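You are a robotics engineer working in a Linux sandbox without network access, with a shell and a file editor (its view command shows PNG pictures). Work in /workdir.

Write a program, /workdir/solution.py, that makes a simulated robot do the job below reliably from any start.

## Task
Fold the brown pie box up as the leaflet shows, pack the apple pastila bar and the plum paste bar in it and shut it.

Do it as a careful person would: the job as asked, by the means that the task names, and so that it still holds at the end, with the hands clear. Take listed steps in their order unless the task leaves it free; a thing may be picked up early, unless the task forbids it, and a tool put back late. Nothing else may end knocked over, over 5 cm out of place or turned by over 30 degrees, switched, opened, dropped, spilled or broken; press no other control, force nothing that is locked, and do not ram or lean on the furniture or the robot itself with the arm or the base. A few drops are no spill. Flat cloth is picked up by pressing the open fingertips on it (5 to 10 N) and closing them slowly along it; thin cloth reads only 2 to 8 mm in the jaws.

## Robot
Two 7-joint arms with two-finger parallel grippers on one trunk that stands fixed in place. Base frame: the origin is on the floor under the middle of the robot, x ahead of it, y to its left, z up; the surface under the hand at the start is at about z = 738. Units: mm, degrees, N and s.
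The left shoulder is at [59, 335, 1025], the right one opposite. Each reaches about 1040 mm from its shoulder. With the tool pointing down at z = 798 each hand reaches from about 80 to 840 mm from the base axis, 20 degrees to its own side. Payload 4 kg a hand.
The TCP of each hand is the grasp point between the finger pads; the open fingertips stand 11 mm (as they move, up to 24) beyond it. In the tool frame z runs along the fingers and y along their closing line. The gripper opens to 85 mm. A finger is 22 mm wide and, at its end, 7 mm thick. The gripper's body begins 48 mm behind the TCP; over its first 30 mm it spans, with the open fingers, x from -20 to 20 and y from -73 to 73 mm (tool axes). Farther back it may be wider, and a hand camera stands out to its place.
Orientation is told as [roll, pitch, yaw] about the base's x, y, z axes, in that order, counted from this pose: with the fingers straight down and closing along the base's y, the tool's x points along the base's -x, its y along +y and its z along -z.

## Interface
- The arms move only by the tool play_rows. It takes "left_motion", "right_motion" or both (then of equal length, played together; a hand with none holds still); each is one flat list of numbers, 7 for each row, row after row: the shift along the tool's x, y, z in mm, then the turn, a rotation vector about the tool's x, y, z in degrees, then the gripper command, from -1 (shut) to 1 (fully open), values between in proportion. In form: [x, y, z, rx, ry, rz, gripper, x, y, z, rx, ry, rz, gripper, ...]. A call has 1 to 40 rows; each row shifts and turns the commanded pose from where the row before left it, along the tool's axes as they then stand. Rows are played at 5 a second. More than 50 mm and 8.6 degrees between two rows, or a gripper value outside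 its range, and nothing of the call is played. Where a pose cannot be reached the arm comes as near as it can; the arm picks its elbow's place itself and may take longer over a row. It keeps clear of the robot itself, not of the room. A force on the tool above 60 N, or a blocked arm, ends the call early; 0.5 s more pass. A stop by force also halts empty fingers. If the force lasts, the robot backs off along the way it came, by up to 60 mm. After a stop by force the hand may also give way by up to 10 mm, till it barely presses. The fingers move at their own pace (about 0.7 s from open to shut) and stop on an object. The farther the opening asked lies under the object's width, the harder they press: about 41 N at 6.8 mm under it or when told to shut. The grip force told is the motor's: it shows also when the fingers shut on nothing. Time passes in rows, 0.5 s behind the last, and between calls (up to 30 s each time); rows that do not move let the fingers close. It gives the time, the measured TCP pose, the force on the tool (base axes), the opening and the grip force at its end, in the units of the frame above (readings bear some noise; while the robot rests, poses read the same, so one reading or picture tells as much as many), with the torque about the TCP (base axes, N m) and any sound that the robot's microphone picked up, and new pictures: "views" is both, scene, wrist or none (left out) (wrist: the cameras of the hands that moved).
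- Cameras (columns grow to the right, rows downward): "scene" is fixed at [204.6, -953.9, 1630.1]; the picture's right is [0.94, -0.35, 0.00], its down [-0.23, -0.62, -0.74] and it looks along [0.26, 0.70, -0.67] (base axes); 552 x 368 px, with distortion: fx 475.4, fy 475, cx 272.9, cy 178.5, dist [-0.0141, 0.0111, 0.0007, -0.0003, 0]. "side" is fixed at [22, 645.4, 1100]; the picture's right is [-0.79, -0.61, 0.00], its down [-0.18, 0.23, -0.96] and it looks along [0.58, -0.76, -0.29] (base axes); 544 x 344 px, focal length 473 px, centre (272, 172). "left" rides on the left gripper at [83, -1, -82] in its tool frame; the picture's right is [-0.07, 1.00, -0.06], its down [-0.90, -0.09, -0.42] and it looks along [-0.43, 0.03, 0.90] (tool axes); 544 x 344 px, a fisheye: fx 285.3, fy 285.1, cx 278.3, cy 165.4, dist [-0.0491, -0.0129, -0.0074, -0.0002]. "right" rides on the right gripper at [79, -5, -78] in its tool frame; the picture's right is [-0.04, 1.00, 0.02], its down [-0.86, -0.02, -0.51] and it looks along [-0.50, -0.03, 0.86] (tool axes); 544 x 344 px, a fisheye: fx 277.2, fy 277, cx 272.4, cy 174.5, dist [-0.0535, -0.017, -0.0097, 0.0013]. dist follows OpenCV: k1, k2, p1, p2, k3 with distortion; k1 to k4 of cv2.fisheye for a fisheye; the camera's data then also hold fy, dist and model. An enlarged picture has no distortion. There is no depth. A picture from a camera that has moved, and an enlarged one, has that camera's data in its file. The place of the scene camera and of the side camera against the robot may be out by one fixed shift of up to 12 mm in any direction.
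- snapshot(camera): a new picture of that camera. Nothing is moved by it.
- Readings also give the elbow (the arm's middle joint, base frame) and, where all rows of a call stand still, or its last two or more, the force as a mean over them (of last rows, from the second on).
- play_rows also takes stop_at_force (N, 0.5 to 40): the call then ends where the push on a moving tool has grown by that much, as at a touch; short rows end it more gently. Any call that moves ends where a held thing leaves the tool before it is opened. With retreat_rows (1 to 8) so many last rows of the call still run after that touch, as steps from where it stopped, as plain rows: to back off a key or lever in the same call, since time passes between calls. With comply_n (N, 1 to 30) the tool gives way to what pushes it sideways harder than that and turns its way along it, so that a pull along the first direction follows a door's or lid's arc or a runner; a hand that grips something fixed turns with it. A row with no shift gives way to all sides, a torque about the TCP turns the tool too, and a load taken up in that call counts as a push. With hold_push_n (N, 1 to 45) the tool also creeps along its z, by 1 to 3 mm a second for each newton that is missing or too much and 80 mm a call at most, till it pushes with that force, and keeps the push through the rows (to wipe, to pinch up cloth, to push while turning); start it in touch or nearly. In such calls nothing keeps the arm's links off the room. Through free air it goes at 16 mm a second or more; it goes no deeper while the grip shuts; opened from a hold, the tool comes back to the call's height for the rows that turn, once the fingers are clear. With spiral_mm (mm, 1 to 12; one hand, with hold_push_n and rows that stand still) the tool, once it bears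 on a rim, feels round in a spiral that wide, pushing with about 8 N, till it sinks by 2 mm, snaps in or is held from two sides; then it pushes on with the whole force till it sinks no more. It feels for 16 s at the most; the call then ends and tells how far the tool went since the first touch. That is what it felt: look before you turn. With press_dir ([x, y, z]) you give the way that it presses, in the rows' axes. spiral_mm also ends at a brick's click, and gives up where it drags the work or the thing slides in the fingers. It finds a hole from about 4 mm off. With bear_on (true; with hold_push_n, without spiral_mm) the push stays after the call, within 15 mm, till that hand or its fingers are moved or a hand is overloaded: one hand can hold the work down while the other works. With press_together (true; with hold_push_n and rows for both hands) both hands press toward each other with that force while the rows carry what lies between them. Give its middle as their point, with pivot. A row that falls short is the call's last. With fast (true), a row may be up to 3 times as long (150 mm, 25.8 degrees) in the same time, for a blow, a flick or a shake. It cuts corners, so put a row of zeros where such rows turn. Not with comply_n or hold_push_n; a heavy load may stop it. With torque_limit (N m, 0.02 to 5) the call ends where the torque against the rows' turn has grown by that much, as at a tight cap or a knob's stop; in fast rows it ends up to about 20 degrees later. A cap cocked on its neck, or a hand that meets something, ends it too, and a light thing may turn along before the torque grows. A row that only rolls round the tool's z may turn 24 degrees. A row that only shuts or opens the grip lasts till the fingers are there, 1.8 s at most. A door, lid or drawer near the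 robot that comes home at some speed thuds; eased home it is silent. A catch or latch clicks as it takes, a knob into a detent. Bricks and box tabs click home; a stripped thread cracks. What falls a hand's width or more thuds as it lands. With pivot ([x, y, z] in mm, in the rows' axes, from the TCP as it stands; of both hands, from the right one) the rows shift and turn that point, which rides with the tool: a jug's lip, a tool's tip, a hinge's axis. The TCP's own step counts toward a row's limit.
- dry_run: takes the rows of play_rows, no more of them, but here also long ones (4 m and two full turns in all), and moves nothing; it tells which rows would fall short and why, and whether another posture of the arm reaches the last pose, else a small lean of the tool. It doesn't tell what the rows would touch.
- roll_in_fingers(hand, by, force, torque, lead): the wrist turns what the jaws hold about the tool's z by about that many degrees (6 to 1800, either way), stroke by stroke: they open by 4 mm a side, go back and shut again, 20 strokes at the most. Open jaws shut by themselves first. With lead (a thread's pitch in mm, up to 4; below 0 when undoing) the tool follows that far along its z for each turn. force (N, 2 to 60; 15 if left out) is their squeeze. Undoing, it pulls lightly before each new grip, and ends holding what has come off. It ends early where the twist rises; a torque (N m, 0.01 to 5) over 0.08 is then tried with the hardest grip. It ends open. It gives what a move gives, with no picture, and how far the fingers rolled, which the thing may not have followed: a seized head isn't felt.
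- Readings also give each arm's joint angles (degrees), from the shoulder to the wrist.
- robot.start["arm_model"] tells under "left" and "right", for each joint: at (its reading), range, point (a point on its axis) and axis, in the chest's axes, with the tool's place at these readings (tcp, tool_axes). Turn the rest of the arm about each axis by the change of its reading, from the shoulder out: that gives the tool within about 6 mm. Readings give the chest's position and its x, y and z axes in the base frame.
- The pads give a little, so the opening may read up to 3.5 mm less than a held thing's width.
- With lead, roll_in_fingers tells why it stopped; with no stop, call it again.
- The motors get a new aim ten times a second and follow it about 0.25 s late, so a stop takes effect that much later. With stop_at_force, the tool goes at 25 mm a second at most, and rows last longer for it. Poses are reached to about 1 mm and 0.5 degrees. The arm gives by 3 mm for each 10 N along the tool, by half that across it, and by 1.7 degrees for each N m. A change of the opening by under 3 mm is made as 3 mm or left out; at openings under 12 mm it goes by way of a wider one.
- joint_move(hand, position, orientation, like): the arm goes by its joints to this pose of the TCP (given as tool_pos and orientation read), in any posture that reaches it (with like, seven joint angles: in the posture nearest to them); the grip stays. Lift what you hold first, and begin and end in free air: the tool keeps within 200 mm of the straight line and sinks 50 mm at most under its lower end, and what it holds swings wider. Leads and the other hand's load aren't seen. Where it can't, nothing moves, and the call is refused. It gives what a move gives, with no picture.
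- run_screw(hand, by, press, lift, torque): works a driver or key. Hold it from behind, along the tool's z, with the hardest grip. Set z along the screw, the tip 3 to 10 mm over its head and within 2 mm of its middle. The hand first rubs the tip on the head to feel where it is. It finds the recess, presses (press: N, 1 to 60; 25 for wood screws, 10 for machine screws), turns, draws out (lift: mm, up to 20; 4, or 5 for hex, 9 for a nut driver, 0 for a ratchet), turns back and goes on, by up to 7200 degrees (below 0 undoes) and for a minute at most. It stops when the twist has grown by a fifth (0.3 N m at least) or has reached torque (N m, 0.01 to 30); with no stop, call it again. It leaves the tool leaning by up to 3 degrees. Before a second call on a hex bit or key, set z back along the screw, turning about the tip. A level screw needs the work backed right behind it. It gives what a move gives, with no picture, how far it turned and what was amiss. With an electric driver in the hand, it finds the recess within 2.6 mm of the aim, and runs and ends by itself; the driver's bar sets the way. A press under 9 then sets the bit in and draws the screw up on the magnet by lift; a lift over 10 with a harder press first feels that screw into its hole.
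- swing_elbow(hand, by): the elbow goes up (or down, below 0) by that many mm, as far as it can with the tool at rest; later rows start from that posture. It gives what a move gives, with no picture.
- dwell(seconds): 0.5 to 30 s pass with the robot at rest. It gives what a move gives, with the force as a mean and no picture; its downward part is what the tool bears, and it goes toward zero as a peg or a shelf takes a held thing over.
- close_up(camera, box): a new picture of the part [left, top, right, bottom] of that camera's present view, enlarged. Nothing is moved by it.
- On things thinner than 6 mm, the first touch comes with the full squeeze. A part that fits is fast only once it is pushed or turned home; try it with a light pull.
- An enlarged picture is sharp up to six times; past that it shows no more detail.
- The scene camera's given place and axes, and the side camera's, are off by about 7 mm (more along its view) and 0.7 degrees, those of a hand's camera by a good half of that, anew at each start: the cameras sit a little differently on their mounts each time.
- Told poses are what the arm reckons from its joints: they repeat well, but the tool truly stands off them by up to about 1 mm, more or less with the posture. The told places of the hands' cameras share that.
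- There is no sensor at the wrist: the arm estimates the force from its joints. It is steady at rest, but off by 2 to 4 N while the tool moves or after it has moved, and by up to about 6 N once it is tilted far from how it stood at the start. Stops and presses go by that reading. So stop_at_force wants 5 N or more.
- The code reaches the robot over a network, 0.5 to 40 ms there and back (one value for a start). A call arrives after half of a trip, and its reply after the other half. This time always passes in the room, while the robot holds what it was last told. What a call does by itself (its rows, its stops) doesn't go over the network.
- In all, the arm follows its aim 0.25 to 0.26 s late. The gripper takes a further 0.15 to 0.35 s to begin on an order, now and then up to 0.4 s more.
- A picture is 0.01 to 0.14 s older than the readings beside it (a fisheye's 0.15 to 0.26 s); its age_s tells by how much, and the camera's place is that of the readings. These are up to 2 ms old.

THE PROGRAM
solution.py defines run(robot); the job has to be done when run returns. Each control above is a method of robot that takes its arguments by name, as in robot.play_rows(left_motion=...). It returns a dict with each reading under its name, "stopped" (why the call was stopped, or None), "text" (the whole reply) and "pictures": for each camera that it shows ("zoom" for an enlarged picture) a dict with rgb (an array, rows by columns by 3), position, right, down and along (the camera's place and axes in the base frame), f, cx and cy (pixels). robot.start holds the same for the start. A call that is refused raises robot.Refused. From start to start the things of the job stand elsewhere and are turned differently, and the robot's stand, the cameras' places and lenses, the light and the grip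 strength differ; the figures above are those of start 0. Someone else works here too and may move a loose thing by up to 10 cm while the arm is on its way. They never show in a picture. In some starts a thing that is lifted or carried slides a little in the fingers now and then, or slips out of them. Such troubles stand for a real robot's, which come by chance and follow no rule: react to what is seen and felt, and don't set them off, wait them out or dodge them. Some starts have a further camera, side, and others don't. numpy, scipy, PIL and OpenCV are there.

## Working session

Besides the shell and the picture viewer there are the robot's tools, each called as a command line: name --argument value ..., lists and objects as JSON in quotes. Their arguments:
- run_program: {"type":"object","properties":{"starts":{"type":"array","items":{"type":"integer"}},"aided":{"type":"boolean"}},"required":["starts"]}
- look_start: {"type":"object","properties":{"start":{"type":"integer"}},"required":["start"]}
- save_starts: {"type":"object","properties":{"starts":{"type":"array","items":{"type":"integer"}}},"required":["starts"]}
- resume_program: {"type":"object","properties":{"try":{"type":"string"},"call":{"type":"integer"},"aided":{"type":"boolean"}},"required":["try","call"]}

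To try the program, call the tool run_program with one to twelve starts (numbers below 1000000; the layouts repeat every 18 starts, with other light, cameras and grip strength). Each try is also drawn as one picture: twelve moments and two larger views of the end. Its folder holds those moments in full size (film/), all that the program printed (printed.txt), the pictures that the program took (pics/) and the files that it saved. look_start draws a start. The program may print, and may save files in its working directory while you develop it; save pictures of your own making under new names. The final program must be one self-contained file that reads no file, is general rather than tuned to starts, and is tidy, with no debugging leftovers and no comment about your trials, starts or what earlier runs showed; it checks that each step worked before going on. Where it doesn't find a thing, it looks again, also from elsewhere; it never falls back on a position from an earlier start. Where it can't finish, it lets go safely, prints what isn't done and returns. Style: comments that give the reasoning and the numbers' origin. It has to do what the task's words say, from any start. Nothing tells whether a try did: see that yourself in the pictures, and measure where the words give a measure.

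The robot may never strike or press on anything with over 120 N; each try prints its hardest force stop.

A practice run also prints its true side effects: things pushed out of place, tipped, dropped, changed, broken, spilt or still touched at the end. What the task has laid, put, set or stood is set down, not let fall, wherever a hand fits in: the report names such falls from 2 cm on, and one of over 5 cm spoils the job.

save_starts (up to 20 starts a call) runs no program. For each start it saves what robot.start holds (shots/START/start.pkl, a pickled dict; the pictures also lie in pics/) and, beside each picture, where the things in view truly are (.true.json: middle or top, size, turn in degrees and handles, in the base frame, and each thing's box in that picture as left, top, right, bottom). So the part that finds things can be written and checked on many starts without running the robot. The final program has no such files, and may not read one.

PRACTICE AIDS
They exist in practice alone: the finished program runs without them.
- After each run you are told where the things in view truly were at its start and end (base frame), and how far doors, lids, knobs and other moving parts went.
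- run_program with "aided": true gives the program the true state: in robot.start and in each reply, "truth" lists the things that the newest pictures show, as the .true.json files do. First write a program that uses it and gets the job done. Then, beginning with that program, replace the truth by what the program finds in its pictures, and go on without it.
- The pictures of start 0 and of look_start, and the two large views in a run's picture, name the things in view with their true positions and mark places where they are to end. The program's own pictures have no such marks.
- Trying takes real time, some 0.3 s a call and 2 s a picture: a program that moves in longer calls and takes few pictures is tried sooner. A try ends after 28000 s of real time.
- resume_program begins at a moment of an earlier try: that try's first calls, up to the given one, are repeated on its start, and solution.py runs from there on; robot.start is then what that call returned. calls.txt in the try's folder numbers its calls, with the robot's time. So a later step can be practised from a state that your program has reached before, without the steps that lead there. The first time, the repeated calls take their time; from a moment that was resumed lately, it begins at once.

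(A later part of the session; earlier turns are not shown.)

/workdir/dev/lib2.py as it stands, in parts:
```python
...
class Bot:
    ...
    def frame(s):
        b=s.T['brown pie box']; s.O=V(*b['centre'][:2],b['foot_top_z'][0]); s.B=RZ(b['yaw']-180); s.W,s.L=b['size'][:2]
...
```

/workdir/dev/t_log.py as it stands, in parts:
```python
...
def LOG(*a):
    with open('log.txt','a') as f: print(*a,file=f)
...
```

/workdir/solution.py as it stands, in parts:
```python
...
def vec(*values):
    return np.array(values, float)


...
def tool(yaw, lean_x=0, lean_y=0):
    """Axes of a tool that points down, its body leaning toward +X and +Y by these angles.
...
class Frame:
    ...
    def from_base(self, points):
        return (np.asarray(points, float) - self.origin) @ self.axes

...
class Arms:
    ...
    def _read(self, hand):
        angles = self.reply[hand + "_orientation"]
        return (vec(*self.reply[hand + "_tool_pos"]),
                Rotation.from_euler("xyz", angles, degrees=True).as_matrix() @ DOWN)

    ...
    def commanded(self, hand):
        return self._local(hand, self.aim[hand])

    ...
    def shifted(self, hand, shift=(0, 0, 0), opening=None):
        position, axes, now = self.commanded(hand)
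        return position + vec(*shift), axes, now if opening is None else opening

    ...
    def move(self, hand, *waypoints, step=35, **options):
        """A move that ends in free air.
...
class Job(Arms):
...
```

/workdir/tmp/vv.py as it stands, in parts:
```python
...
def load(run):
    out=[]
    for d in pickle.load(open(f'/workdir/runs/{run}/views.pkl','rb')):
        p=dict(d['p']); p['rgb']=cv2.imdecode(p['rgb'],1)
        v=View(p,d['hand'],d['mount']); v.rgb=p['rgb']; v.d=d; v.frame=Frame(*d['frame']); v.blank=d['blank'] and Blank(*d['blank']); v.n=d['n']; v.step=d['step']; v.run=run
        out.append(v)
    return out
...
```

```bash
cd /workdir && sed -n 740,815p solution.py; echo ...; sed -n 1118,1302p solution.py; echo ...; sed -n 1474,1591p solution.py
```

```text
UPRIGHT = tool(180, -12)
TILT = 28  # tipping the tray forward by this much makes room for a hand under the lid
TIPPING, LOWERING = np.linspace(0, TILT, 12), np.linspace(TILT, 0, 12)


def backward(angle):
    """The direction of a panel of the back wall's chain that is raised by this angle."""
    return vec(0, -cos(angle), sin(angle))


def forward(angle):
    """The direction of a panel of the front wall's chain that is raised by this angle."""
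    return vec(0, cos(angle), sin(angle))


class Job(Arms):
    def __init__(self, robot):
        super().__init__(robot)
        self.mounts = {hand: np.zeros(6) for hand in HANDS}
        self.blank = self.table = self.board = None
        self.carrying = False

    # ------------------------------------------------------------------------ looking

    def view_from(self, hand, *waypoints, **options):
        self.move(hand, *waypoints, views="wrist", **options)
        return View(self.reply["pictures"][hand], hand, self.mounts[hand])

    def look(self, hand, eye, axes):
        """A picture taken with the hand's camera at `eye`; the tool's axes are the base's."""
        axes = self.frame.axes.T @ axes
        waypoint = vec(*eye) - axes @ EYE, axes, self.opening[hand] if self.carrying else 85
        return self.view_from(hand, self.within_reach(hand, waypoint))

    def look_down(self, hand, eye):
        """The camera squints toward the fingers, so the hand leans back to look at the box."""
        return self.look(hand, eye, self.frame.axes @ tool(180, -18))

    def park(self, hand):
        self.move(hand, (self.frame.from_base(PARKED[hand]), self.frame.axes.T @ tool(180), 85))

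    def match(self, view, lines, loose=True):
        """Moves the frame to where a picture shows the box's lines; says whether it shows them.

        A loose box is also sought farther off, since someone may have moved it.
        """
        def refit(frame):
            return [fit([view], lambda: lines, frame, spans=spans)
                    for spans in ((4, 2.5), (12, 6, 3, 2.5))]

        fits = [(share, frame) for frame, _, share in refit(self.frame)
                if share > 0.5 and frame.near(self.frame, 20, 7)]
        if loose and not any(share > 0.75 for share, _ in fits):
            table = self.frame.origin[2]
            plan = Plan(self.frame.origin, (320, 520), table + lines[0][5], 3)
            yaws = self.frame.yaw + np.arange(-44, 45, 2)
            # Other things have straight edges too, so a far match has to be a better one.
            fits += [(share, frame) for _, (x, y, yaw) in search(view, plan, [lines], yaws, 4)
                     for frame, _, share in refit(Frame(x, y, table, yaw))
                     if share > 0.65 and frame.near(self.frame, 220, 50)]
        if fits:
            self.frame = max(fits, key=lambda result: result[0])[1]
        return bool(fits)

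    def locate(self, hand, lines, eye):
        """Finds the box again, looking from up to three places; gives the picture that shows it."""
        for shift in (0, 0, 0), (-40, 30 * SIGN[hand], 80), (40, 0, 140):
            view = self.look_down(hand, vec(*eye) + shift)
            if self.match(view, lines):
                return view
        raise Unfinished("the box can't be found again")

    def locate_lid(self):
        self.locate("right", self.blank.lines("lid"), (10, -self.blank.front - 70, 300))

    def survey(self):
...
        self.move("right", aside, over_wall(blank.front - 125, 60, aside[1]))

    # ------------------------------------------------------------------------ the lid

    def lid_point(self, wall, lid, along):
        """A point in the lid's middle plane, with the back wall and the lid folded so far."""
        return (vec(0, -self.blank.front, 1.5) + self.blank.height * backward(wall)
                + along * backward(wall + lid))

    def tipped(self, waypoint, angle):
        """A waypoint that goes with the tray as that tips about its front edge."""
        edge, swing = vec(0, self.blank.front + 1.5, 0), about_x(-angle)
        return edge + swing @ (waypoint[0] - edge), swing @ waypoint[1], waypoint[2]

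    def tip_tray(self, grip, tilts, waypoints=None):
        """The left hand tips the tray, while the right one may keep to waypoints on it."""
        paths = {"left": [self.tipped(grip, tilt) for tilt in tilts]}
        if waypoints:
            paths["right"] = [self.tipped(*pair) for pair in zip(waypoints, tilts)]
        self.follow(paths)

    def wing_grip(self, side, wall, angle, opening, away=0):
        """The jaws astride a wing, coming along its crease from the lid's free end."""
        swing = turn(backward(wall), side * angle)
        crease = self.lid_point(wall, 0, self.blank.lid - 42 + away)
        return tip(crease + (side * self.blank.wing_crease, 0, 0) + swing @ (side * 27, 0, 0),
                   swing @ about_x(90 - wall) @ tool(180), opening)

    def flap_grip(self, wall, angle, opening, away=0):
        point = (self.lid_point(wall, 0, self.blank.lid)
                 + (self.blank.flap - 24 + away) * backward(wall + angle))
        return tip(point, about_x(90 - wall - angle) @ tool(180), opening)

    def lid_push(self, wall, lid, part, into=0, tilt=0):
        """The shut fingers on the lid's outer face, `part` of its length from its crease."""
        angle = wall + lid
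        point = self.lid_point(wall, lid, part * self.blank.lid)
        point += (into - 1.5) * backward(angle + 90)
        point[1] += np.clip(lid / 25, 0, 2)  # keeps the back wall pressed against the ears
        return tip(point, about_x(max(104 - angle, 35 + tilt)) @ tool(270), 0,
                   (11 if angle + tilt < 145 else -11, 0))

    def place_tray(self):
        """Slides the tray, held by its front wall, to where the lid has room."""
        blank, grip = self.blank, self.commanded("left")
        tray, wings = (blank.side + 3, blank.back_end, blank.front + 3), blank.footprint(0)[2]
        spots = rim_spots([tray, wings], 30, 0)
        wrists = [("right", 0, blank.back_end - 230, 400), ("left", -70, blank.front - 110, 400),
                  ("right", *self.lid_point(0, 0, 78) + (blank.wing_crease - 180, 0, 315))]
        goal = self.table.best_place(self.frame, spots + [(0, blank.front + 50, 45, 0)], wrists,
                                     (540, -130, -14))
        way = self.table.way(self.frame, goal, spots)
        self.stroke("left", *[self.carried(grip, frame) for frame in way], step=12, rest=2)
        self.frame = goal
        self.locate_lid()

    def crease_lid(self):
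        """Creases the back wall, the wings and the flap while the left hand holds the tray."""
        blank, grip = self.blank, self.commanded("left")
        sag = 34  # where the creased back wall stays under the lid's weight

        def tipped_wing(*state):
            return self.tipped(self.wing_grip(*state), TILT)

        def pinch(place, away, what):
            self.move("right", place(85, away), step=25)
            self.stroke("right", place(85, 0), step=25)
            self.follow({"right": [place(opening, 0) for opening in (60, 30, 0, 0, 0)]})
            if not self.has_card("right"):
                raise Unfinished(what + " can't be pinched")

        def unpinch(opening, what):
            if not self.has_card("right"):
                raise Unfinished(what + " slipped from the fingers")
            self.jaws("right", opening)

        self.move("right", tip((-110, blank.back_end - 35, 260), tool(180, 0, -62), 85))
        self.tip_tray(grip, TIPPING)
        pinch(lambda *jaws: tipped_wing(-1, -3, 0, *jaws), 110, "the lid")
        self.tip_tray(grip, LOWERING, [self.wing_grip(-1, wall, 0, 0) for wall in TIPPING])
        self.follow({"right": [self.wing_grip(-1, wall, 0, 0) for wall in steps(TILT, 88, 12)]})
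        self.tip_tray(grip, TIPPING,
                      [self.wing_grip(-1, wall, 0, 0) for wall in np.linspace(88, sag, 12)])
        for side in -1, 1:
            if side == 1:
                pinch(lambda *jaws: tipped_wing(1, sag, 0, *jaws), 110, "a wing")
            self.follow({"right": [tipped_wing(side, sag, angle, 0) for angle in
                                   (*steps(0, 102, 14), *[102] * 18, *steps(102, 56, 7))]})
            unpinch(40, "a wing")
            self.move("right", tipped_wing(side, sag, 56, 40, 110), step=25)
        # The flap is left half creased: springing against the front wall, it holds the lid shut.
        pinch(lambda *jaws: self.tipped(self.flap_grip(sag, 0, *jaws), TILT), 45, "the flap")
        states = steps((TILT, sag, 0), (0, 1, 100), 20)
        self.tip_tray(grip, states[:, 0], [self.flap_grip(*state, 0) for state in states[:, 1:]])
        self.follow({"right": [self.flap_grip(1, angle, 0)
                               for angle in (*[100] * 12, *steps(100, 55, 7))]})
        unpinch(24, "the flap")
        self.move("right", self.flap_grip(1, 55, 24, 70), step=20)

    def square_wing(self, side):
        """Lays a wing flat on the lid, from where it springs back to square."""
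        crease = self.lid_point(0, 0, 78) + (side * self.blank.wing_crease, 0, 0)
        radius = self.blank.wing - 14

        def outer_finger(out, z, opening=26, lean=0):
            return tip(crease + (side * out, 0, z), tool(90, -side * lean), opening,
                       (0, -side * opening / 2))

        def on_wing(angle, opening=26, lean=0):
            give = np.interp(angle, (90, 115), (0, 10))  # takes up the play in the left's hold
            return outer_finger(radius * cos(angle) - give, radius * sin(angle), opening, lean)

        out, z = radius * cos(56) - 2, radius * sin(56)
        self.swing_elbow("right")
        self.move("right", outer_finger(out + 26, 115))
        if side > 0:
            # Leaning toward the robot, the hand would line up with the forearm, where the wrist
            # may flip over. The hand's turn has taken the elbow inward; it goes on that way.
            self.swing_elbow("right", -50)
        # The lid has sprung up. The inner finger presses it down by the top of the half folded
        # wing, and stays there while the jaws shut.
        self.stroke("right", *[outer_finger(out + opening, z, opening)
                               for opening in (26, 22, 17, 12, 0)], step=15, rest=2)
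        # A level push would only swing the box aside. So the pinch turns the wing past the
        # upright, to where the outer finger alone can go on, pressing the lid on the table.
        self.stroke("right", *[on_wing(90 + lean, 0, lean) for lean in range(0, 26, 5)], rest=4)
        self.stroke("right", on_wing(121, 20, 25), rest=4)
        self.stroke("right", on_wing(135, 20, 25), on_wing(148, 20, 20), on_wing(160),
                    on_wing(182), rest=8)
        self.stroke("right", on_wing(150), on_wing(120), on_wing(90), outer_finger(13, radius),
                    step=8)
        self.move("right", outer_finger(13, 115))
        self.swing_elbow("right")

    def wing_stands(self, view, side):
        """Whether a wing's edge is over its crease. Half folded, it shows 25 mm farther out."""
        blank = self.blank
        points = [[self.lid_point(0, 0, along) + (side * (blank.wing_crease + out), 0, blank.wing)
                   for along in np.arange(55, blank.lid - 25)] for out in range(-15, 13)]
        return shows_cut_edge(view, self.frame.to_base(points))

    def square_wings(self):
        sides = [1, -1]
        for x in 12, -15, 30, 0:
            for side in sides:
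                self.square_wing(side)
            view = self.look_down("right", self.lid_point(0, 0, 70) + (x, 0, 280))
            sides = [side for side in sides if not self.wing_stands(view, side)]
            if not sides:
                return
        raise Unfinished("a wing doesn't stand up")

    def raise_back(self):
        """Creases the back wall for good and leaves the lid leaning open."""
        blank, grip = self.blank, self.commanded("left")
        position, axes, _ = under = self.tipped(self.lid_push(-2, 0, 0.46, -14, TILT), TILT)
        self.move("right", tip((-40, blank.back_end - 10, 130), tool(180, -10, -35), 0),
                  (position - (0.54 * blank.lid + blank.flap + 8) * axes[:, 2], axes, 0))
        self.tip_tray(grip, TIPPING)
        self.stroke("right", under, self.tipped(self.lid_push(0, 0, 0.46, 0, TILT), TILT), step=20)
        self.tip_tray(grip, LOWERING, [
            self.lid_push(1.2 * (TILT - tilt), 0.3 * (TILT - tilt), 0.46, 0, tilt)
            for tilt in LOWERING])
        upright = 90, 22, 0.48
        states = [*steps((1.2 * TILT, 0.3 * TILT, 0.46), upright, 16), *[upright] * 24,
                  *steps(upright, (24, 4, 0.48), 16)]
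        self.follow({"right": [self.lid_push(*state) for state in states]})
        # The wall springs back to about 40 degrees, which shows the print on the lid's outside.
        lid = [self.lid_point(40, 7, blank.lid / 2 + along) for along in range(-60, 60)]
        face = self.frame.to_base(np.array(lid)[:, None] + [(x, 0, 0) for x in range(-60, 60)])
        if find_apple(self.view_from("right", self.behind_lid()), face) is None:
            raise Unfinished("the back wall doesn't stay up")
        self.jaws("left", 30)
        self.move("left", self.shifted("left", (0, 0, 90)), step=20)

    def behind_lid(self):
        position, axes, opening = self.lid_push(24, 4, 0.48)
        return position + 150 * backward(30), axes, opening

    def locate_tray(self):
        return self.locate("left", self.blank.rim(), (0, 20, 270))

    # ------------------------------------------------------------------------ the bars

    def sight(self, name, view):
...
    # ------------------------------------------------------------------------ shutting

    def lid_press(self, wall, lid, into=0):
        """As lid_push, with the fingers moving toward the lid's free end as it comes down."""
        return self.lid_push(wall, lid, np.interp(lid, (10, 60, 90), (0.46, 0.52, 0.6)), into)

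    def tuck_lid_in(self):
        """The right hand pushes the lid over while the left one tucks the flap in."""
        blank, front = self.blank, self.blank.front
        self.locate_tray()
        fence, horn = tool(90, 0, 55), tool(90, -12, 8)
        # The back wall is stiffer than the light tray's hold on the table: fence the tray in.
        self.move("left", tip((0, front + 40, 100), fence, 60),
                  tip((0, front + 14, 0.6 * blank.height), fence, 60, (11, 0)))
        self.stroke("left", tip((0, front + 3, 0.6 * blank.height), fence, 60, (11, 0)))
        # At these angles of the lid, the flap's edge is 20 mm over the rim and 16 mm under it.
        ajar, entered = np.degrees(np.arccos((blank.flap + vec(20, -16)) / blank.lid))

        def flap_edge(lid, angle):
            return (self.lid_point(90, lid, blank.lid) + (0, 2, 0)
                    + blank.flap * backward(90 + lid + angle) + 1.5 * backward(lid + angle))

        def tuck(point):
            return tip(point, horn, 24, (11, 0))

        self.move("right", self.behind_lid(), self.lid_push(24, 4, 0.48))
        # The back wall has to stand before the lid bends far, or the wings meet the back ears.
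        self.stroke("right", *[self.lid_press(*state) for state in (
            (45, 10), (65, 15), (90, 25), (90, 45), (90, ajar))], step=5)
        self.move("left", tip((0, front + 60, 50), fence, 24),
                  tuck(flap_edge(ajar, 40) + (0, 20, -18)), step=20)
        self.stroke("left", *[tuck(flap_edge(ajar, angle) + (0, -2.5, -18))
                              for angle in steps(30, 102, 7)], step=4)
        z, lids = flap_edge(ajar, 102)[2] - 18, steps(ajar, entered, 10)
        edges = [min(flap_edge(lid, 102)[1], front - 11) for lid in lids]
        self.follow({"left": [tuck((0, y, z)) for y in edges],
                     "right": [self.lid_press(90, lid) for lid in lids]})
        self.move("left", tuck((0, front + 5, z + 5)), tuck((0, front + 60, z + 30)), step=8)
        self.stroke("right", self.lid_press(90, 82), step=3)

    def lid_gap(self):
        """How far the lid's middle stands over the rim, by the parallax of its red apple."""
        views = [self.look("left", (-20, y, 270), self.frame.axes @ tool(180, -22))
                 for y in (0, 130)]
        self.park("left")
        top = self.frame.origin[2] + self.blank.height + 3
        lid = Plan(self.frame.origin, (60, 60), top, 1)
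        apples = [find_apple(view, lid.points) for view in views]
        if any(apple is None for apple in apples):
            return np.inf
        eyes = [view.pose()[0] for view in views]
        rays = np.subtract(apples, eyes)
        parts = np.linalg.lstsq(np.c_[rays[0], -rays[1]], eyes[1] - eyes[0], rcond=None)[0]
        gap = (eyes[0] + parts[0] * rays[0])[2] - top
        return gap if gap > -8 else np.inf  # red that lies deeper is the plum bar in an open box

    def shut(self):
        def over_lid(z):
            return self.lid_press(90, 90, -z)

        gap = np.inf
        for depth in 1.5, 3, 4.5:
            if gap > 20:  # the flap is out of the tray
                self.tuck_lid_in()
            else:
                self.move("right", over_lid(150), over_lid(gap + 15))
            # Held down for some seconds, the lid's crease loses most of its spring.
            self.stroke("right", over_lid(0), over_lid(-depth), step=3, rest=30)
            self.move("right", over_lid(5), over_lid(150), step=10)
            self.park("right")
            self.robot.dwell(seconds=3)
            gap = self.lid_gap()
            if gap < 4:
                return
        raise Unfinished("the lid doesn't stay down")

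    def let_go(self):
        """Frees both hands from whatever they hold, and lifts them clear."""
        for hand in reversed(HANDS):
            self.aim[hand] = self._read(hand)
            try:
                if hand in self.bearing:
                    self.release(hand)
                if hand == "left" and self.carrying:
                    self.lower(hand, self.shifted(hand, (0, 0, 8 - self.tip_at(hand)[2])), 5)
                width = self.width(hand)  # folded card opens with the jaws, so they open wide
                self.jaws(hand, 70 if 1 < width < 30 else min(85, width + 10))
                self.move(hand, self.shifted(hand, -60 * self.commanded(hand)[1][:, 2]), step=15)
            except (Unfinished, self.robot.Refused) as trouble:
                print(f"The {hand} hand can't be lifted clear: {trouble}")


STEPS = [(Job.survey, "find the flat box"),
         (Job.place_blank, "hold it down"),
         (Job.fold_sides, "fold the side walls"),
         (Job.fold_ears, "fold the ears"),
         (Job.raise_front, "raise the front wall"),
         (Job.roll_inner_wall, "roll the inner wall over"),
         (Job.lock_tabs, "lock its tabs"),
         (Job.place_tray, "make room for the lid"),
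         (Job.crease_lid, "crease the lid"),
         (Job.square_wings, "fold the wings"),
         (Job.raise_back, "raise the back wall"),
         (Job.pack_apple_bar, "pack the apple pastila bar"),
         (Job.pack_plum_bar, "pack the plum paste bar"),
         (Job.shut, "shut the box")]


def run(robot):
    job = Job(robot)
    for index, (step, _) in enumerate(STEPS):
        try:
            step(job)
        except (Unfinished, robot.Refused) as trouble:
            job.let_go()
            print(f"Stopped: {trouble}. Not done:", ", ".join(name for _, name in STEPS[index:]))
            return
    print("The box is folded, packed and shut.")
```

```bash
cd /workdir && ls; ls runs 2>/dev/null | tail -20; cat tmp/jt.py; cat dev/t_log.py
```

```text
dev
pics
runs
shots
solution.py
src
start0
tmp
107_start145
107_start146
107_start147
107_start148
107_start149
107_start150
107_start151
107_start152
108_start157000
108_start20870
108_start270982
108_start345671
108_start402219
108_start500003
108_start61244
108_start734105
108_start88817
108_start913326
109_start913326
110_start913326
"""python3 tmp/jt.py RUN [first last]: joint angles; without a range, the extremes by step"""
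import sys,pickle,glob,numpy as np
LIM=np.array([175,126,175,145,175,117,175])
for d in sorted(glob.glob('/workdir/runs/'+sys.argv[1]+'*')):
    J=[j for j in pickle.load(open(d+'/joints.pkl','rb')) if j[3] is not None]
    if len(sys.argv)>2:
        for j in J:
            if int(sys.argv[2])<=j[0]<=int(sys.argv[3]): print(j[0],j[2],np.round(j[4]).astype(int),np.round(j[6]).astype(int))
        continue
    out={}
    for j in J[2:]:
        for h,q in zip('lr',j[3:5]):
            m=LIM-np.abs(q); m[3]=min(m[3],q[3]-12)
            for k in np.flatnonzero(m<10):
                key=(j[1],h+str(k+1))
                if key not in out or m[k]<out[key][0]: out[key]=(m[k],j[0],round(q[k]))
    print(d[14:],'; '.join(f'{k[0]} {k[1]}={v[2]}@{v[1]}' for k,v in out.items()))
# ---- development wrapper: logs the truth, hides it from the job
import pickle,sys,zlib,base64,time,traceback
JOINTS=[]; FROM=None; UNTIL=None; STATE=None
_SH={'right side':'ns','left side':'fs','right front ear':'nfe','left front ear':'ffe','right back ear':'nbe','left back ear':'fbe','front wall':'fw','wall top':'wt','inner wall':'iw','back wall':'bw','lid':'lid','right lid wing':'nw','left lid wing':'fwg','lid flap':'flap'}
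_f=lambda v:'['+' '.join(f'{x:.0f}' for x in v)+']'
def LOG(*a):
    with open('log.txt','a') as f: print(*a,file=f)
class Spy:
    def __init__(s,r):
        s.r=r; s.Refused=r.Refused; s.T={}; s.n=0; s.shown={}; s.pos={}; s.job=None; s.start=s.note(r.start); s.peak=0
    def note(s,r):
        r=dict(r)
        for t in r.pop('truth',None) or []: s.T[t['name']]=t
        return r
    def angles(s): return {v:s.T['brown pie box '+k]['now'] for k,v in _SH.items() if 'brown pie box '+k in s.T}
    def __getattr__(s,name):
        def call(**kw):
            r=s.note(getattr(s.r,name)(**kw)); s.n+=1; j=s.job; fr=sys._getframe(1)
            while fr.f_code.co_name in('play','follow','stroke','move','jaws','look','view_from','both','tip_tray'): fr=fr.f_back
            o=f"{s.n} {fr.f_code.co_name}+{fr.f_lineno-fr.f_code.co_firstlineno}"; old=j.reply; j.reply=r
            for h in HANDS:
                if h+'_motion' in kw: o+=f" | {h[0]} p{_f(j.tip_at(h))} e{_f(j.measured(h)[0]-j.commanded(h)[0])} F{_f(j.force(h))} g{j.width(h):.1f}/{j.grip(h):.0f}"
            j.reply=old; o+=' |'; JOINTS.append((s.n,getattr(s,'step',''),o.split()[1],*[r.get(h+'_joint angles') for h in HANDS],*[r.get(h+'_elbow') for h in HANDS]))
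            for k,a in s.angles().items():
                if abs(a-s.shown.get(k,0))>1.5: o+=f' {k}={a:.0f}'; s.shown[k]=a
            for k,t in s.T.items():
                if k.startswith('brown pie box '): continue
                p=np.r_[j.frame.from_base(t['centre']),(t.get('yaw',0)-j.frame.yaw+90)%180-90,t.get('tilt',0)]; key=p if k[0]=='b' else np.r_[t['centre'],t.get('yaw',0)]
                if k in s.pos and abs(key-s.pos[k]).max()>1.6: o+=f' {k[:5]}{_f(p)}'; s.pos[k]=key
                s.pos.setdefault(k,key)
            extra=[l[:110] for l in r['text'].split('\n') if l and not l.startswith(('clock','left_','right_','chest','right joints','left joints','stops so far')) and 'as much as was asked' not in l]
            LOG(o,*extra); return r
        return call
_fit=fit
def fit(*a,**k):
    r=_fit(*a,**k); LOG('   fit',np.round(r[0].origin,1),round(r[0].yaw,1),np.round(r[1],1),round(r[2],2)); return r
_look=Job.view_from; VIEWS=[]
def view_from(self,*a,**k):
    v=_look(self,*a,**k); p=dict(self.reply['pictures'][v.hand]); p['rgb']=cv2.imencode('.png',p['rgb'])[1]
    VIEWS.append(dict(p=p,hand=v.hand,n=self.robot.n,step=self.robot.step,mount=v.mount,frame=(*self.frame.origin,self.frame.yaw),T=dict(self.robot.T),blank=self.blank and (2*self.blank.side,2*self.blank.front,self.blank.height))); return v
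Job.view_from=view_from
def _pack(x):
    if isinstance(x,(Frame,Blank,Table,Plan)): return ('@',type(x).__name__,{k:_pack(v.astype(np.int16) if k=='distance' else v) for k,v in vars(x).items() if k!='points'})
    return x
def _unpack(x):
    if isinstance(x,tuple) and len(x)==3 and isinstance(x[0],str) and x[0]=='@':
        o=object.__new__(globals()[x[1]]); vars(o).update({k:_unpack(v.astype(float) if k=='distance' else v) for k,v in x[2].items()}); return o
    return x
def run(robot):
    spy=Spy(robot); job=spy.job=Job(spy); states={}; names=[s.__name__ for s,_ in STEPS]; shown={}; out=[]
    if STATE:
        spy.n,st=pickle.loads(zlib.decompress(base64.b64decode(STATE))); vars(job).update({k:_unpack(v) for k,v in st.items()})
    try:
        for name in names[names.index(FROM or names[0]):names.index(UNTIL or names[-1])+1]:
            states[name]=(spy.n,pickle.loads(pickle.dumps({k:_pack(v) for k,v in vars(job).items() if k not in('robot','reply')}))); spy.step=name
            LOG('==',name); getattr(job,name)()
            if name=='survey': out.append(f'WLH{_f([2*job.blank.side,2*job.blank.front,job.blank.height])}')
            if name in('place_blank','place_tray'): out.append('@'+_f([*job.frame.origin[:2],job.frame.yaw]))
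            ch={k:a for k,a in spy.angles().items() if abs(a-shown.get(k,0))>3}; shown.update(ch)
            if ch: out.append(' '.join(f'{k}{a:.0f}' for k,a in ch.items()))
        out.append('DONE')
    except (Unfinished,robot.Refused) as e: out.append(f'FAILED {name} call {spy.n}: {e}')
    except Exception: out.append(traceback.format_exc()[-700:])
    print('; '.join(out)); pickle.dump(JOINTS,open('joints.pkl','wb')); pickle.dump(states,open('states.pkl','wb')); pickle.dump(VIEWS,open('views.pkl','wb'))
_gap=Job.lid_gap
def lid_gap(self):
    g=_gap(self); LOG('   gap',g); print('gap',round(g,1),end='; '); return g
Job.lid_gap=lid_gap
DROPS={}
_lay=Job.lay_bar
def lay_bar(self,bar,lean,opening,y):
    d=DROPS.get(self.robot.step)
    if not d: return _lay(self,bar,lean,opening,y)
    dy,z=d.pop(0); z=z or self.blank.height+14; s,ax,_=self.commanded('left')
    w=self.astride(self.frame.moved(y=self.blank.front+dy,z=z+bar.height),(lean,0),-14,opening)
    self.move('left',(vec(*s[:2],w[0][2]),ax,opening),w,step=20); self.jaws('left',bar.width+4); LOG('DROP',dy,z); return False
Job.lay_bar=lay_bar
```

```bash
cd /workdir && cmp solution.py tmp/final_106.py && echo same; ls runs/108_start913326 runs/110_start913326; cat runs/108_start913326/printed.txt; tail -25 runs/108_start913326/calls.txt | cut -c1-260
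```

```text
same
runs/108_start913326:
calls.txt
film
film.png
pics
printed.txt
solution.py

runs/110_start913326:
calls.txt
film
film.png
joints.pkl
log.txt
pics
printed.txt
solution.py
states.pkl
views.pkl
Stopped: an arm can't take a pose: right hand out of reach, approached as far as the arm can: row 11 (row 11: joint 3, 7 at its end (1 is at the shoulder); short by 3.0 mm and 2.0 degrees). Not done: fold the wings, raise the back wall, pack the apple pastila bar, pack the plum paste bar, shut the box
156 529.0 s play_rows
157 530.9 s play_rows
158 532.8 s play_rows
159 535.5 s play_rows
160 537.0 s play_rows
161 539.3 s play_rows
162 547.6 s play_rows
163 549.5 s play_rows
164 551.4 s play_rows
165 553.7 s play_rows
166 554.6 s play_rows
167 557.3 s play_rows
168 561.8 s play_rows
169 566.1 s play_rows
170 567.8 s play_rows
171 569.5 s play_rows
172 572.2 s swing_elbow
173 575.9 s play_rows
174 578.3 s swing_elbow
175 581.2 s play_rows
176 584.1 s play_rows
177 586.2 s play_rows
178 588.1 s play_rows
179 590.4 s play_rows
180 592.1 s play_rows
```

```bash
cd /workdir && python3 tmp/jt.py 110 125 185
```

```text
125 lock_tabs+21 [  8  50  22  85 -40  74 -80] [ 383 -289 1291]
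126 press+3 [  7  51  20  84 -41  76 -79] [ 389 -298 1286]
127 press+3 [  6  52  20  83 -40  77 -80] [ 391 -300 1283]
128 release+4 [  6  50  21  83 -40  79 -81] [ 383 -300 1293]
129 lock_tabs+29 [  6  50  21  83 -40  79 -81] [ 383 -300 1293]
130 lock_tabs+30 [  6  50  21  83 -40  79 -81] [ 383 -300 1293]
131 lock_tabs+31 [  6  50  21  83 -40  79 -81] [ 383 -300 1293]
132 lock_tabs+32 [ -9  34  22 107 -46  64 -53] [ 292 -373 1373]
133 place_tray+10 [ -9  34  22 107 -46  64 -53] [ 292 -373 1373]
134 look_down+2 [ 21   4  17 130  13  32 -38] [  88 -325 1445]
135 crease_lid+20 [-57  37  35 103 -35 110  84] [ 193 -551 1357]
136 crease_lid+21 [-57  37  35 103 -35 110  84] [ 194 -551 1357]
137 pinch+1 [-54  43  31 112 -41 100  88] [ 225 -568 1330]
138 pinch+2 [-46  46  27 127 -52  86  94] [ 267 -550 1317]
139 pinch+3 [-47  45  28 125 -50  88  93] [ 261 -552 1321]
140 crease_lid+23 [-48  54  27 123 -53  82 100] [ 284 -590 1269]
141 crease_lid+24 [ 55  13  52 120 -14  52 -18] [ 123 -255 1434]
142 crease_lid+25 [ 36  -1  65 126 -31  60  22] [  62 -340 1446]
143 crease_lid+30 [ 33   0  58 123 -32  62 -38] [  71 -333 1446]
144 unpinch+3 [ 33   0  58 123 -32  62 -38] [  71 -333 1446]
145 crease_lid+33 [ 34 -11  58 109 -19  77 -51] [   4 -377 1439]
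146 pinch+1 [  3  29  58  82 -49  97  31] [ 269 -326 1390]
147 pinch+2 [  9  34  55  94 -54  83  35] [ 298 -300 1371]
148 pinch+3 [  8  33  56  93 -53  84  35] [ 293 -304 1374]
149 crease_lid+30 [  6  28  45  94 -48  79  84] [ 258 -317 1396]
150 unpinch+3 [  6  28  45  94 -48  79  84] [ 258 -317 1396]
151 crease_lid+33 [  0  24  48  81 -43  94  80] [ 232 -336 1409]
152 pinch+1 [ 14  13  60  99 -37  87  29] [ 160 -313 1433]
153 pinch+2 [ 16  16  60 105 -40  81  32] [ 177 -305 1428]
154 pinch+3 [ 16  15  60 104 -39  82  31] [ 171 -308 1430]
155 crease_lid+37 [ 21  44  54 123 -42  35  36] [ 337 -233 1326]
156 crease_lid+38 [-34  48  30 113 -57  65  80] [ 316 -511 1306]
157 unpinch+3 [-34  48  30 112 -56  66  80] [ 318 -511 1304]
158 crease_lid+41 [-36  43  35 108 -49  74  75] [ 289 -504 1332]
159 swing_elbow+2 [-47  40  17 107 -41  66  67] [ 239 -531 1348]
160 square_wing+15 [ 23  47  68  98 -47  68 -56] [ 352 -216 1306]
161 swing_elbow+2 [ 26  55  80  98 -56  77 -49] [ 377 -184 1260]
162 square_wing+22 [ 25  62  74 105 -64  70 -42] [ 402 -180 1219]
163 square_wing+26 [  37   58   76  140 -108   52   -2] [ 352 -122 1246]
164 square_wing+27 [  38   58   76  142 -110   53    1] [ 351 -118 1242]
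165 square_wing+28 [ 29  59  71 120 -70  60 -34] [ 381 -160 1237]
166 square_wing+30 [ 26  59  73 108 -63  66 -42] [ 391 -178 1235]
167 square_wing+32 [ 29  52  81 104 -54  74 -48] [ 358 -174 1278]
168 swing_elbow+2 [ -9  29  10 102  -6  49 -92] [ 261 -366 1393]
169 swing_elbow+2 [ -9  29  10 102  -6  49 -92] [ 261 -366 1393]
170 square_wing+15 [  -4   11    8  133   -3   36 -100] [ 138 -341 1438]
171 square_wing+22 [ -6  26   6 136  -8  18 -95] [ 243 -356 1403]
172 square_wing+26 [-13  43   5 104  -7  59 -92] [ 338 -399 1333]
173 square_wing+27 [-13  44   5 102  -7  60 -92] [ 347 -402 1324]
174 square_wing+28 [-10  35   6 124  -8  22 -92] [ 296 -375 1370]
175 square_wing+30 [ -6  27   7 133  -9  20 -94] [ 250 -356 1400]
176 square_wing+32 [ -4  14   9 128  -3  39 -99] [ 162 -343 1433]
177 swing_elbow+2 [ -4  14   9 128  -3  39 -99] [ 162 -343 1433]
178 look_down+2 [ -9   4  -2 134  12  25 -27] [  85 -340 1445]
```

```bash
cd /workdir && cat dev/build.py; echo ------; cat dev/resume.py; echo ------; cat dev/ed.py; grep -n "PARKED\|unwind(" solution.py; python3 - <<'E'
import pickle,glob
s=pickle.load(open(sorted(glob.glob('shots/*/start.pkl'))[0],'rb'))
m=s['arm_model']['right']
print(m if not isinstance(m,dict) else {k:v for k,v in m.items()})
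E
```

```text
import sys,glob
s=''.join(open(f).read() for f in sorted(glob.glob('/workdir/src/*.py')))
for t in sys.argv[1:]: s+='\n'+(open(t).read() if t.endswith('.py') else t+'\n')
open('/workdir/solution.py','w').write(s)
------
"""python3 dev/resume.py RUNDIR STEP [UNTIL]: builds a solution that goes on from that step"""
import sys,pickle,zlib,base64,subprocess,glob
d=glob.glob('/workdir/runs/'+sys.argv[1]+'*')[0]; st=pickle.load(open(d+'/states.pkl','rb'))[sys.argv[2]]
open('/workdir/tmp/state.py','w').write(f"FROM={sys.argv[2]!r}; UNTIL={(sys.argv[3:] or [None])[0]!r}; STATE={base64.b64encode(zlib.compress(pickle.dumps(st)))!r}\n")
subprocess.run(['python3','/workdir/dev/build.py','/workdir/dev/t_log.py','/workdir/tmp/state.py']); print(d,'call',st[0])
------
import glob
def rep(old,new):
    hits=[f for f in glob.glob('/workdir/src/*.py') if old in open(f).read()]
    assert len(hits)==1,(hits,old); s=open(hits[0]).read(); assert s.count(old)==1,(s.count(old),old)
    open(hits[0],'w').write(s.replace(old,new))
def between(a,b,new):
    """replaces from the start of a up to (not including) b"""
    f,=[f for f in glob.glob('/workdir/src/*.py') if a in open(f).read()]; s=open(f).read(); assert s.count(a)==1,a
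    i=s.index(a); j=s.index(b,i) if b else len(s); open(f,'w').write(s[:i]+new+s[j:])
220:    def unwind(self, hand, waypoint):
738:PARKED = {"left": (430, 380, 1030), "right": (430, -480, 1030)}  # base frame
779:        self.move(hand, (self.frame.from_base(PARKED[hand]), self.frame.axes.T @ tool(180), 85))
817:        self.unwind("left", (vec(*PARKED["left"]), tool(180), 85))
818:        self.unwind("right", (vec(440, -300, 1100), tool(180), 85))
{'at': [-9.09, 34.43, -47.1, 83.98, 25.75, 72.66, 139.37], 'range': [[-175.0, 175.0], [-126.0, 126.0], [-175.0, 175.0], [2.0, 145.0], [-175.0, 175.0], [-117.0, 117.0], [-175.0, 175.0]], 'point': [[60.0, -330.0, -128.4], [59.2, -335.3, 0.0], [175.6, -360.4, 173.5], [290.0, -374.3, 349.7], [438.0, -239.8, 290.5], [514.6, -173.8, 259.1], [514.8, -173.6, 91.7]], 'axis': [[0.0, 0.0, 1.0], [0.1579, 0.9875, 0.0], [-0.5584, 0.0893, -0.8248], [-0.4891, 0.7676, 0.4142], [-0.7249, -0.6218, 0.2964], [-0.6512, 0.7589, -0.0008], [-0.0019, -0.0005, 1.0]], 'slides': [False, False, False, False, False, False, False], 'tcp': [515.1, -173.5, -50.4], 'tool_axes': [[-1.0, -0.0001, -0.0019], [-0.0001, 1.0, 0.0005], [0.0019, 0.0005, -1.0]]}
```

```bash
cd /workdir && cat > dev/t_flip.py <<'E'
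# ---- development only: puts the right shoulder into the flipped posture before the wings
_sw=Job.square_wings
def square_wings(self):
    back=self.commanded('right')
    w=(self.frame.from_base((400,-400,1050)),self.frame.axes.T@tool(180),back[2])
    self.move('right',self.shifted('right',(0,0,80)),w)
    q=vec(*self.reply['right_joint angles']); LOG('before',q)
    like=vec(160,-abs(q[1]),172,*q[3:])
    self.reply=self.robot.joint_move(hand='right',position=[400,-400,1050],orientation=self.reply['right_orientation'],like=like.tolist())
    self.aim['right']=self._read('right'); LOG('flipped',self.reply['right_joint angles'])
    self.move('right',(back[0]+(0,0,80),*back[1:]),back); LOG('back',self.reply['right_joint angles'])
    _sw(self)
Job.square_wings=square_wings
E
python3 dev/resume.py 110_start913326 square_wings raise_back && python3 dev/build.py dev/t_log.py tmp/state.py dev/t_flip.py && python3 -c "import ast;ast.parse(open('solution.py').read())"
```

```text
/workdir/runs/110_start913326 call 158
```

resume_program --try "110_start913326" --call 158 --aided true

```text
start 913326: the program ran to its end; ended at 549 s after 8 calls; force stops 0; side effects: pie box front is still touched; pie box inner is still touched; pie box left dust is still touched; picture: runs/111_start913326/film.png
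truly, at the start (base frame, mm): brown pie box middle [443.0, -267.0, 739.0], turned 167.0 degrees; apple pastila bar middle [410.0, 18.0, 756.0], turned -79.0 degrees; brown pie box inside top [443.0, -269.0, 740.0], turned 167.0 degrees; plum paste bar middle [493.0, 55.0, 756.0], turned -77.0 degrees; brown pie box left back ear middle [521.0, -396.0, 739.0], turned to 0.0 degrees (shut 90.0, open 0.0); sweets board middle [450.0, 27.0, 743.0], turned 3.0 degrees; pie box leaflet middle [701.0, -343.0, 870.0], turned -105.0 degrees; brown pie box back wall middle [419.0, -375.0, 739.0], turned to -0.0 degrees (shut 90.0, open 0.0); brown pie box left side middle [545.0, -289.0, 739.0], turned to -0.0 degrees (shut 90.0, open 0.0); brown pie box left lid wing middle [486.0, -502.0, 739.0], turned to 0.0 degrees (shut 90.0, open 0.0); brown pie box lid middle [396.0, -478.0, 739.0], turned to 0.0 degrees (shut 90.0, open 0.0); brown pie box inner wall middle [481.0, -99.0, 739.0], turned to -0.0 degrees (shut 90.0, open 0.0); brown pie box right back ear middle [318.0, -351.0, 739.0], turned to 0.0 degrees (shut 90.0, open 0.0); brown pie box right lid wing middle [305.0, -461.0, 739.0], turned to 0.0 degrees (shut 90.0, open 0.0); brown pie box wall top middle [474.0, -129.0, 739.0], turned to -0.0 degrees (shut 90.0, open 0.0); brown pie box right side middle [342.0, -244.0, 739.0], turned to -0.0 degrees (shut 90.0, open 0.0)
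truly, at the end (base frame, mm): brown pie box middle [501.0, -221.0, 739.0], turned 155.0 degrees; apple pastila bar middle [410.0, 18.0, 756.0], turned -79.0 degrees; brown pie box inside top [501.0, -222.0, 741.0], turned 155.0 degrees; plum paste bar middle [493.0, 55.0, 756.0], turned -77.0 degrees; brown pie box right front ear middle [493.0, -128.0, 767.0], turned to 89.6 degrees (shut 90.0, open 0.0); brown pie box left lid wing middle [468.0, -448.0, 761.0], turned to 107.9 degrees (shut 90.0, open 0.0); brown pie box wall top middle [536.0, -148.0, 793.0], turned to 92.1 degrees (shut 90.0, open 0.0); brown pie box front wall middle [537.0, -145.0, 767.0], turned to 89.6 degrees (shut 90.0, open 0.0); brown pie box inner wall middle [534.0, -151.0, 766.0], turned to 88.4 degrees (shut 90.0, open 0.0); brown pie box lid middle [410.0, -417.0, 741.0], turned to -1.8 degrees (shut 90.0, open 0.0); brown pie box left front ear middle [578.0, -168.0, 766.0], turned to 89.6 degrees (shut 90.0, open 0.0); brown pie box right side middle [432.0, -188.0, 766.0], turned to 89.7 degrees (shut 90.0, open 0.0); brown pie box lid flap middle [371.0, -500.0, 760.0], turned to 54.1 degrees (shut 90.0, open 0.0); brown pie box back wall middle [454.0, -321.0, 740.0], turned to 2.2 degrees (shut 90.0, open 0.0); brown pie box left back ear middle [510.0, -315.0, 766.0], turned to 87.2 degrees (shut 90.0, open 0.0); brown pie box right lid wing middle [332.0, -384.0, 759.0], turned to 55.7 degrees (shut 90.0, open 0.0)
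truly, parts that move: brown pie box left back ear turns from 90 (shut) to 0 (open) degrees: 0 at the start, -78.2 to 150.4 on the way, 87.2 at the end; brown pie box back wall turns from 90 (shut) to 0 (open) degrees: -0 at the start, -2.1 to 3.2 on the way, 2.2 at the end; brown pie box left side turns from 90 (shut) to 0 (open) degrees: -0 at the start, -0 to 161.1 on the way, 89.7 at the end; brown pie box left lid wing turns from 90 (shut) to 0 (open) degrees: 0 at the start, -0.1 to 107.9 on the way, 107.9 at the end; brown pie box lid turns from 90 (shut) to 0 (open) degrees: 0 at the start, -2.2 to 7.8 on the way, -1.8 at the end; brown pie box inner wall turns from 90 (shut) to 0 (open) degrees: -0 at the start, -0 to 126.1 on the way, 88.4 at the end; brown pie box right back ear turns from 90 (shut) to 0 (open) degrees: 0 at the start, -78.9 to 150.6 on the way, 87.4 at the end; brown pie box right lid wing turns from 90 (shut) to 0 (open) degrees: 0 at the start, -0.3 to 55.8 on the way, 55.7 at the end
FAILED square_wings call 166: an arm can't take a pose: right hand out of reach, approached as far as the arm can: row 12 (row 12: joint 3, 7 at its end (1 is at the shoulder); short by 4.0 mm and 2.0 degrees)
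```

```bash
cd /workdir && cp tmp/final_106.py solution.py; cut -c1-200 runs/111_start913326/log.txt; python3 tmp/jt.py 111 150 185
```

```text
== square_wings
159 square_wings+3 | r p[-22 -206 291] e[1 -1 1] F[0 -0 -1] g24.1/0 | ns=90 fs=90 nfe=90 ffe=90 nbe=87 fbe=87 fw=90 wt=92 iw=88 bw=3 lid=-2 nw=56 flap=54
before [ 16.1   5.8  31.7 100.2  -3.5  74.7  16.3]
160 square_wings+6 |
flipped [147.0, -5.6, 161.0, 100.4, 1.6, 74.0, 13.5]
161 square_wings+8 | r p[-0 -345 81] e[-1 -0 0] F[0 -1 -2] g24.1/0 |
back [98.3, -42.6, 149.9, 107.4, -10.6, 53.6, 39.6]
162 swing_elbow+2 | right hand out of reach, approached as far as the arm can: row 1
163 square_wing+15 | r p[102 -217 117] e[1 -1 0] F[-0 -1 0] g26.9/0 | fwg=56
164 swing_elbow+2 |
165 square_wing+22 | r p[87 -215 32] e[-1 1 4] F[-2 2 6] g6.3/25 | bw=0 lid=0 fwg=75 brown[2 1 3 1 0]
166 square_wing+26 | r p[57 -217 34] e[11 -1 5] F[5 -2 -2] g3.1/21 | bw=2 lid=-2 fwg=108 brown[-3 -1 3 -1 0] right hand out of reach, approached as far as the arm can: row 12 (row 12: joint 3, 7 at it
159 square_wings+3 [ 16   6  32 100  -4  75  16] [ 106 -323 1443]
160 square_wings+6 [147  -6 161 100   2  74  14] [ 102 -336 1444]
161 square_wings+8 [ 98 -43 150 107 -11  54  40] [ 118 -607 1336]
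162 swing_elbow+2 [114 -39 173 107 -26  59  56] [ 182 -565 1352]
163 square_wing+15 [158 -32 176  97   3  51 -97] [ 273 -395 1382]
164 swing_elbow+2 [ 127  -44  122   98   42   62 -132] [ 245 -552 1331]
165 square_wing+22 [ 130  -50  129  105   50   51 -139] [ 279 -564 1297]
166 square_wing+26 [ 160  -31  176  130   74    5 -171] [ 271 -389 1385]
```

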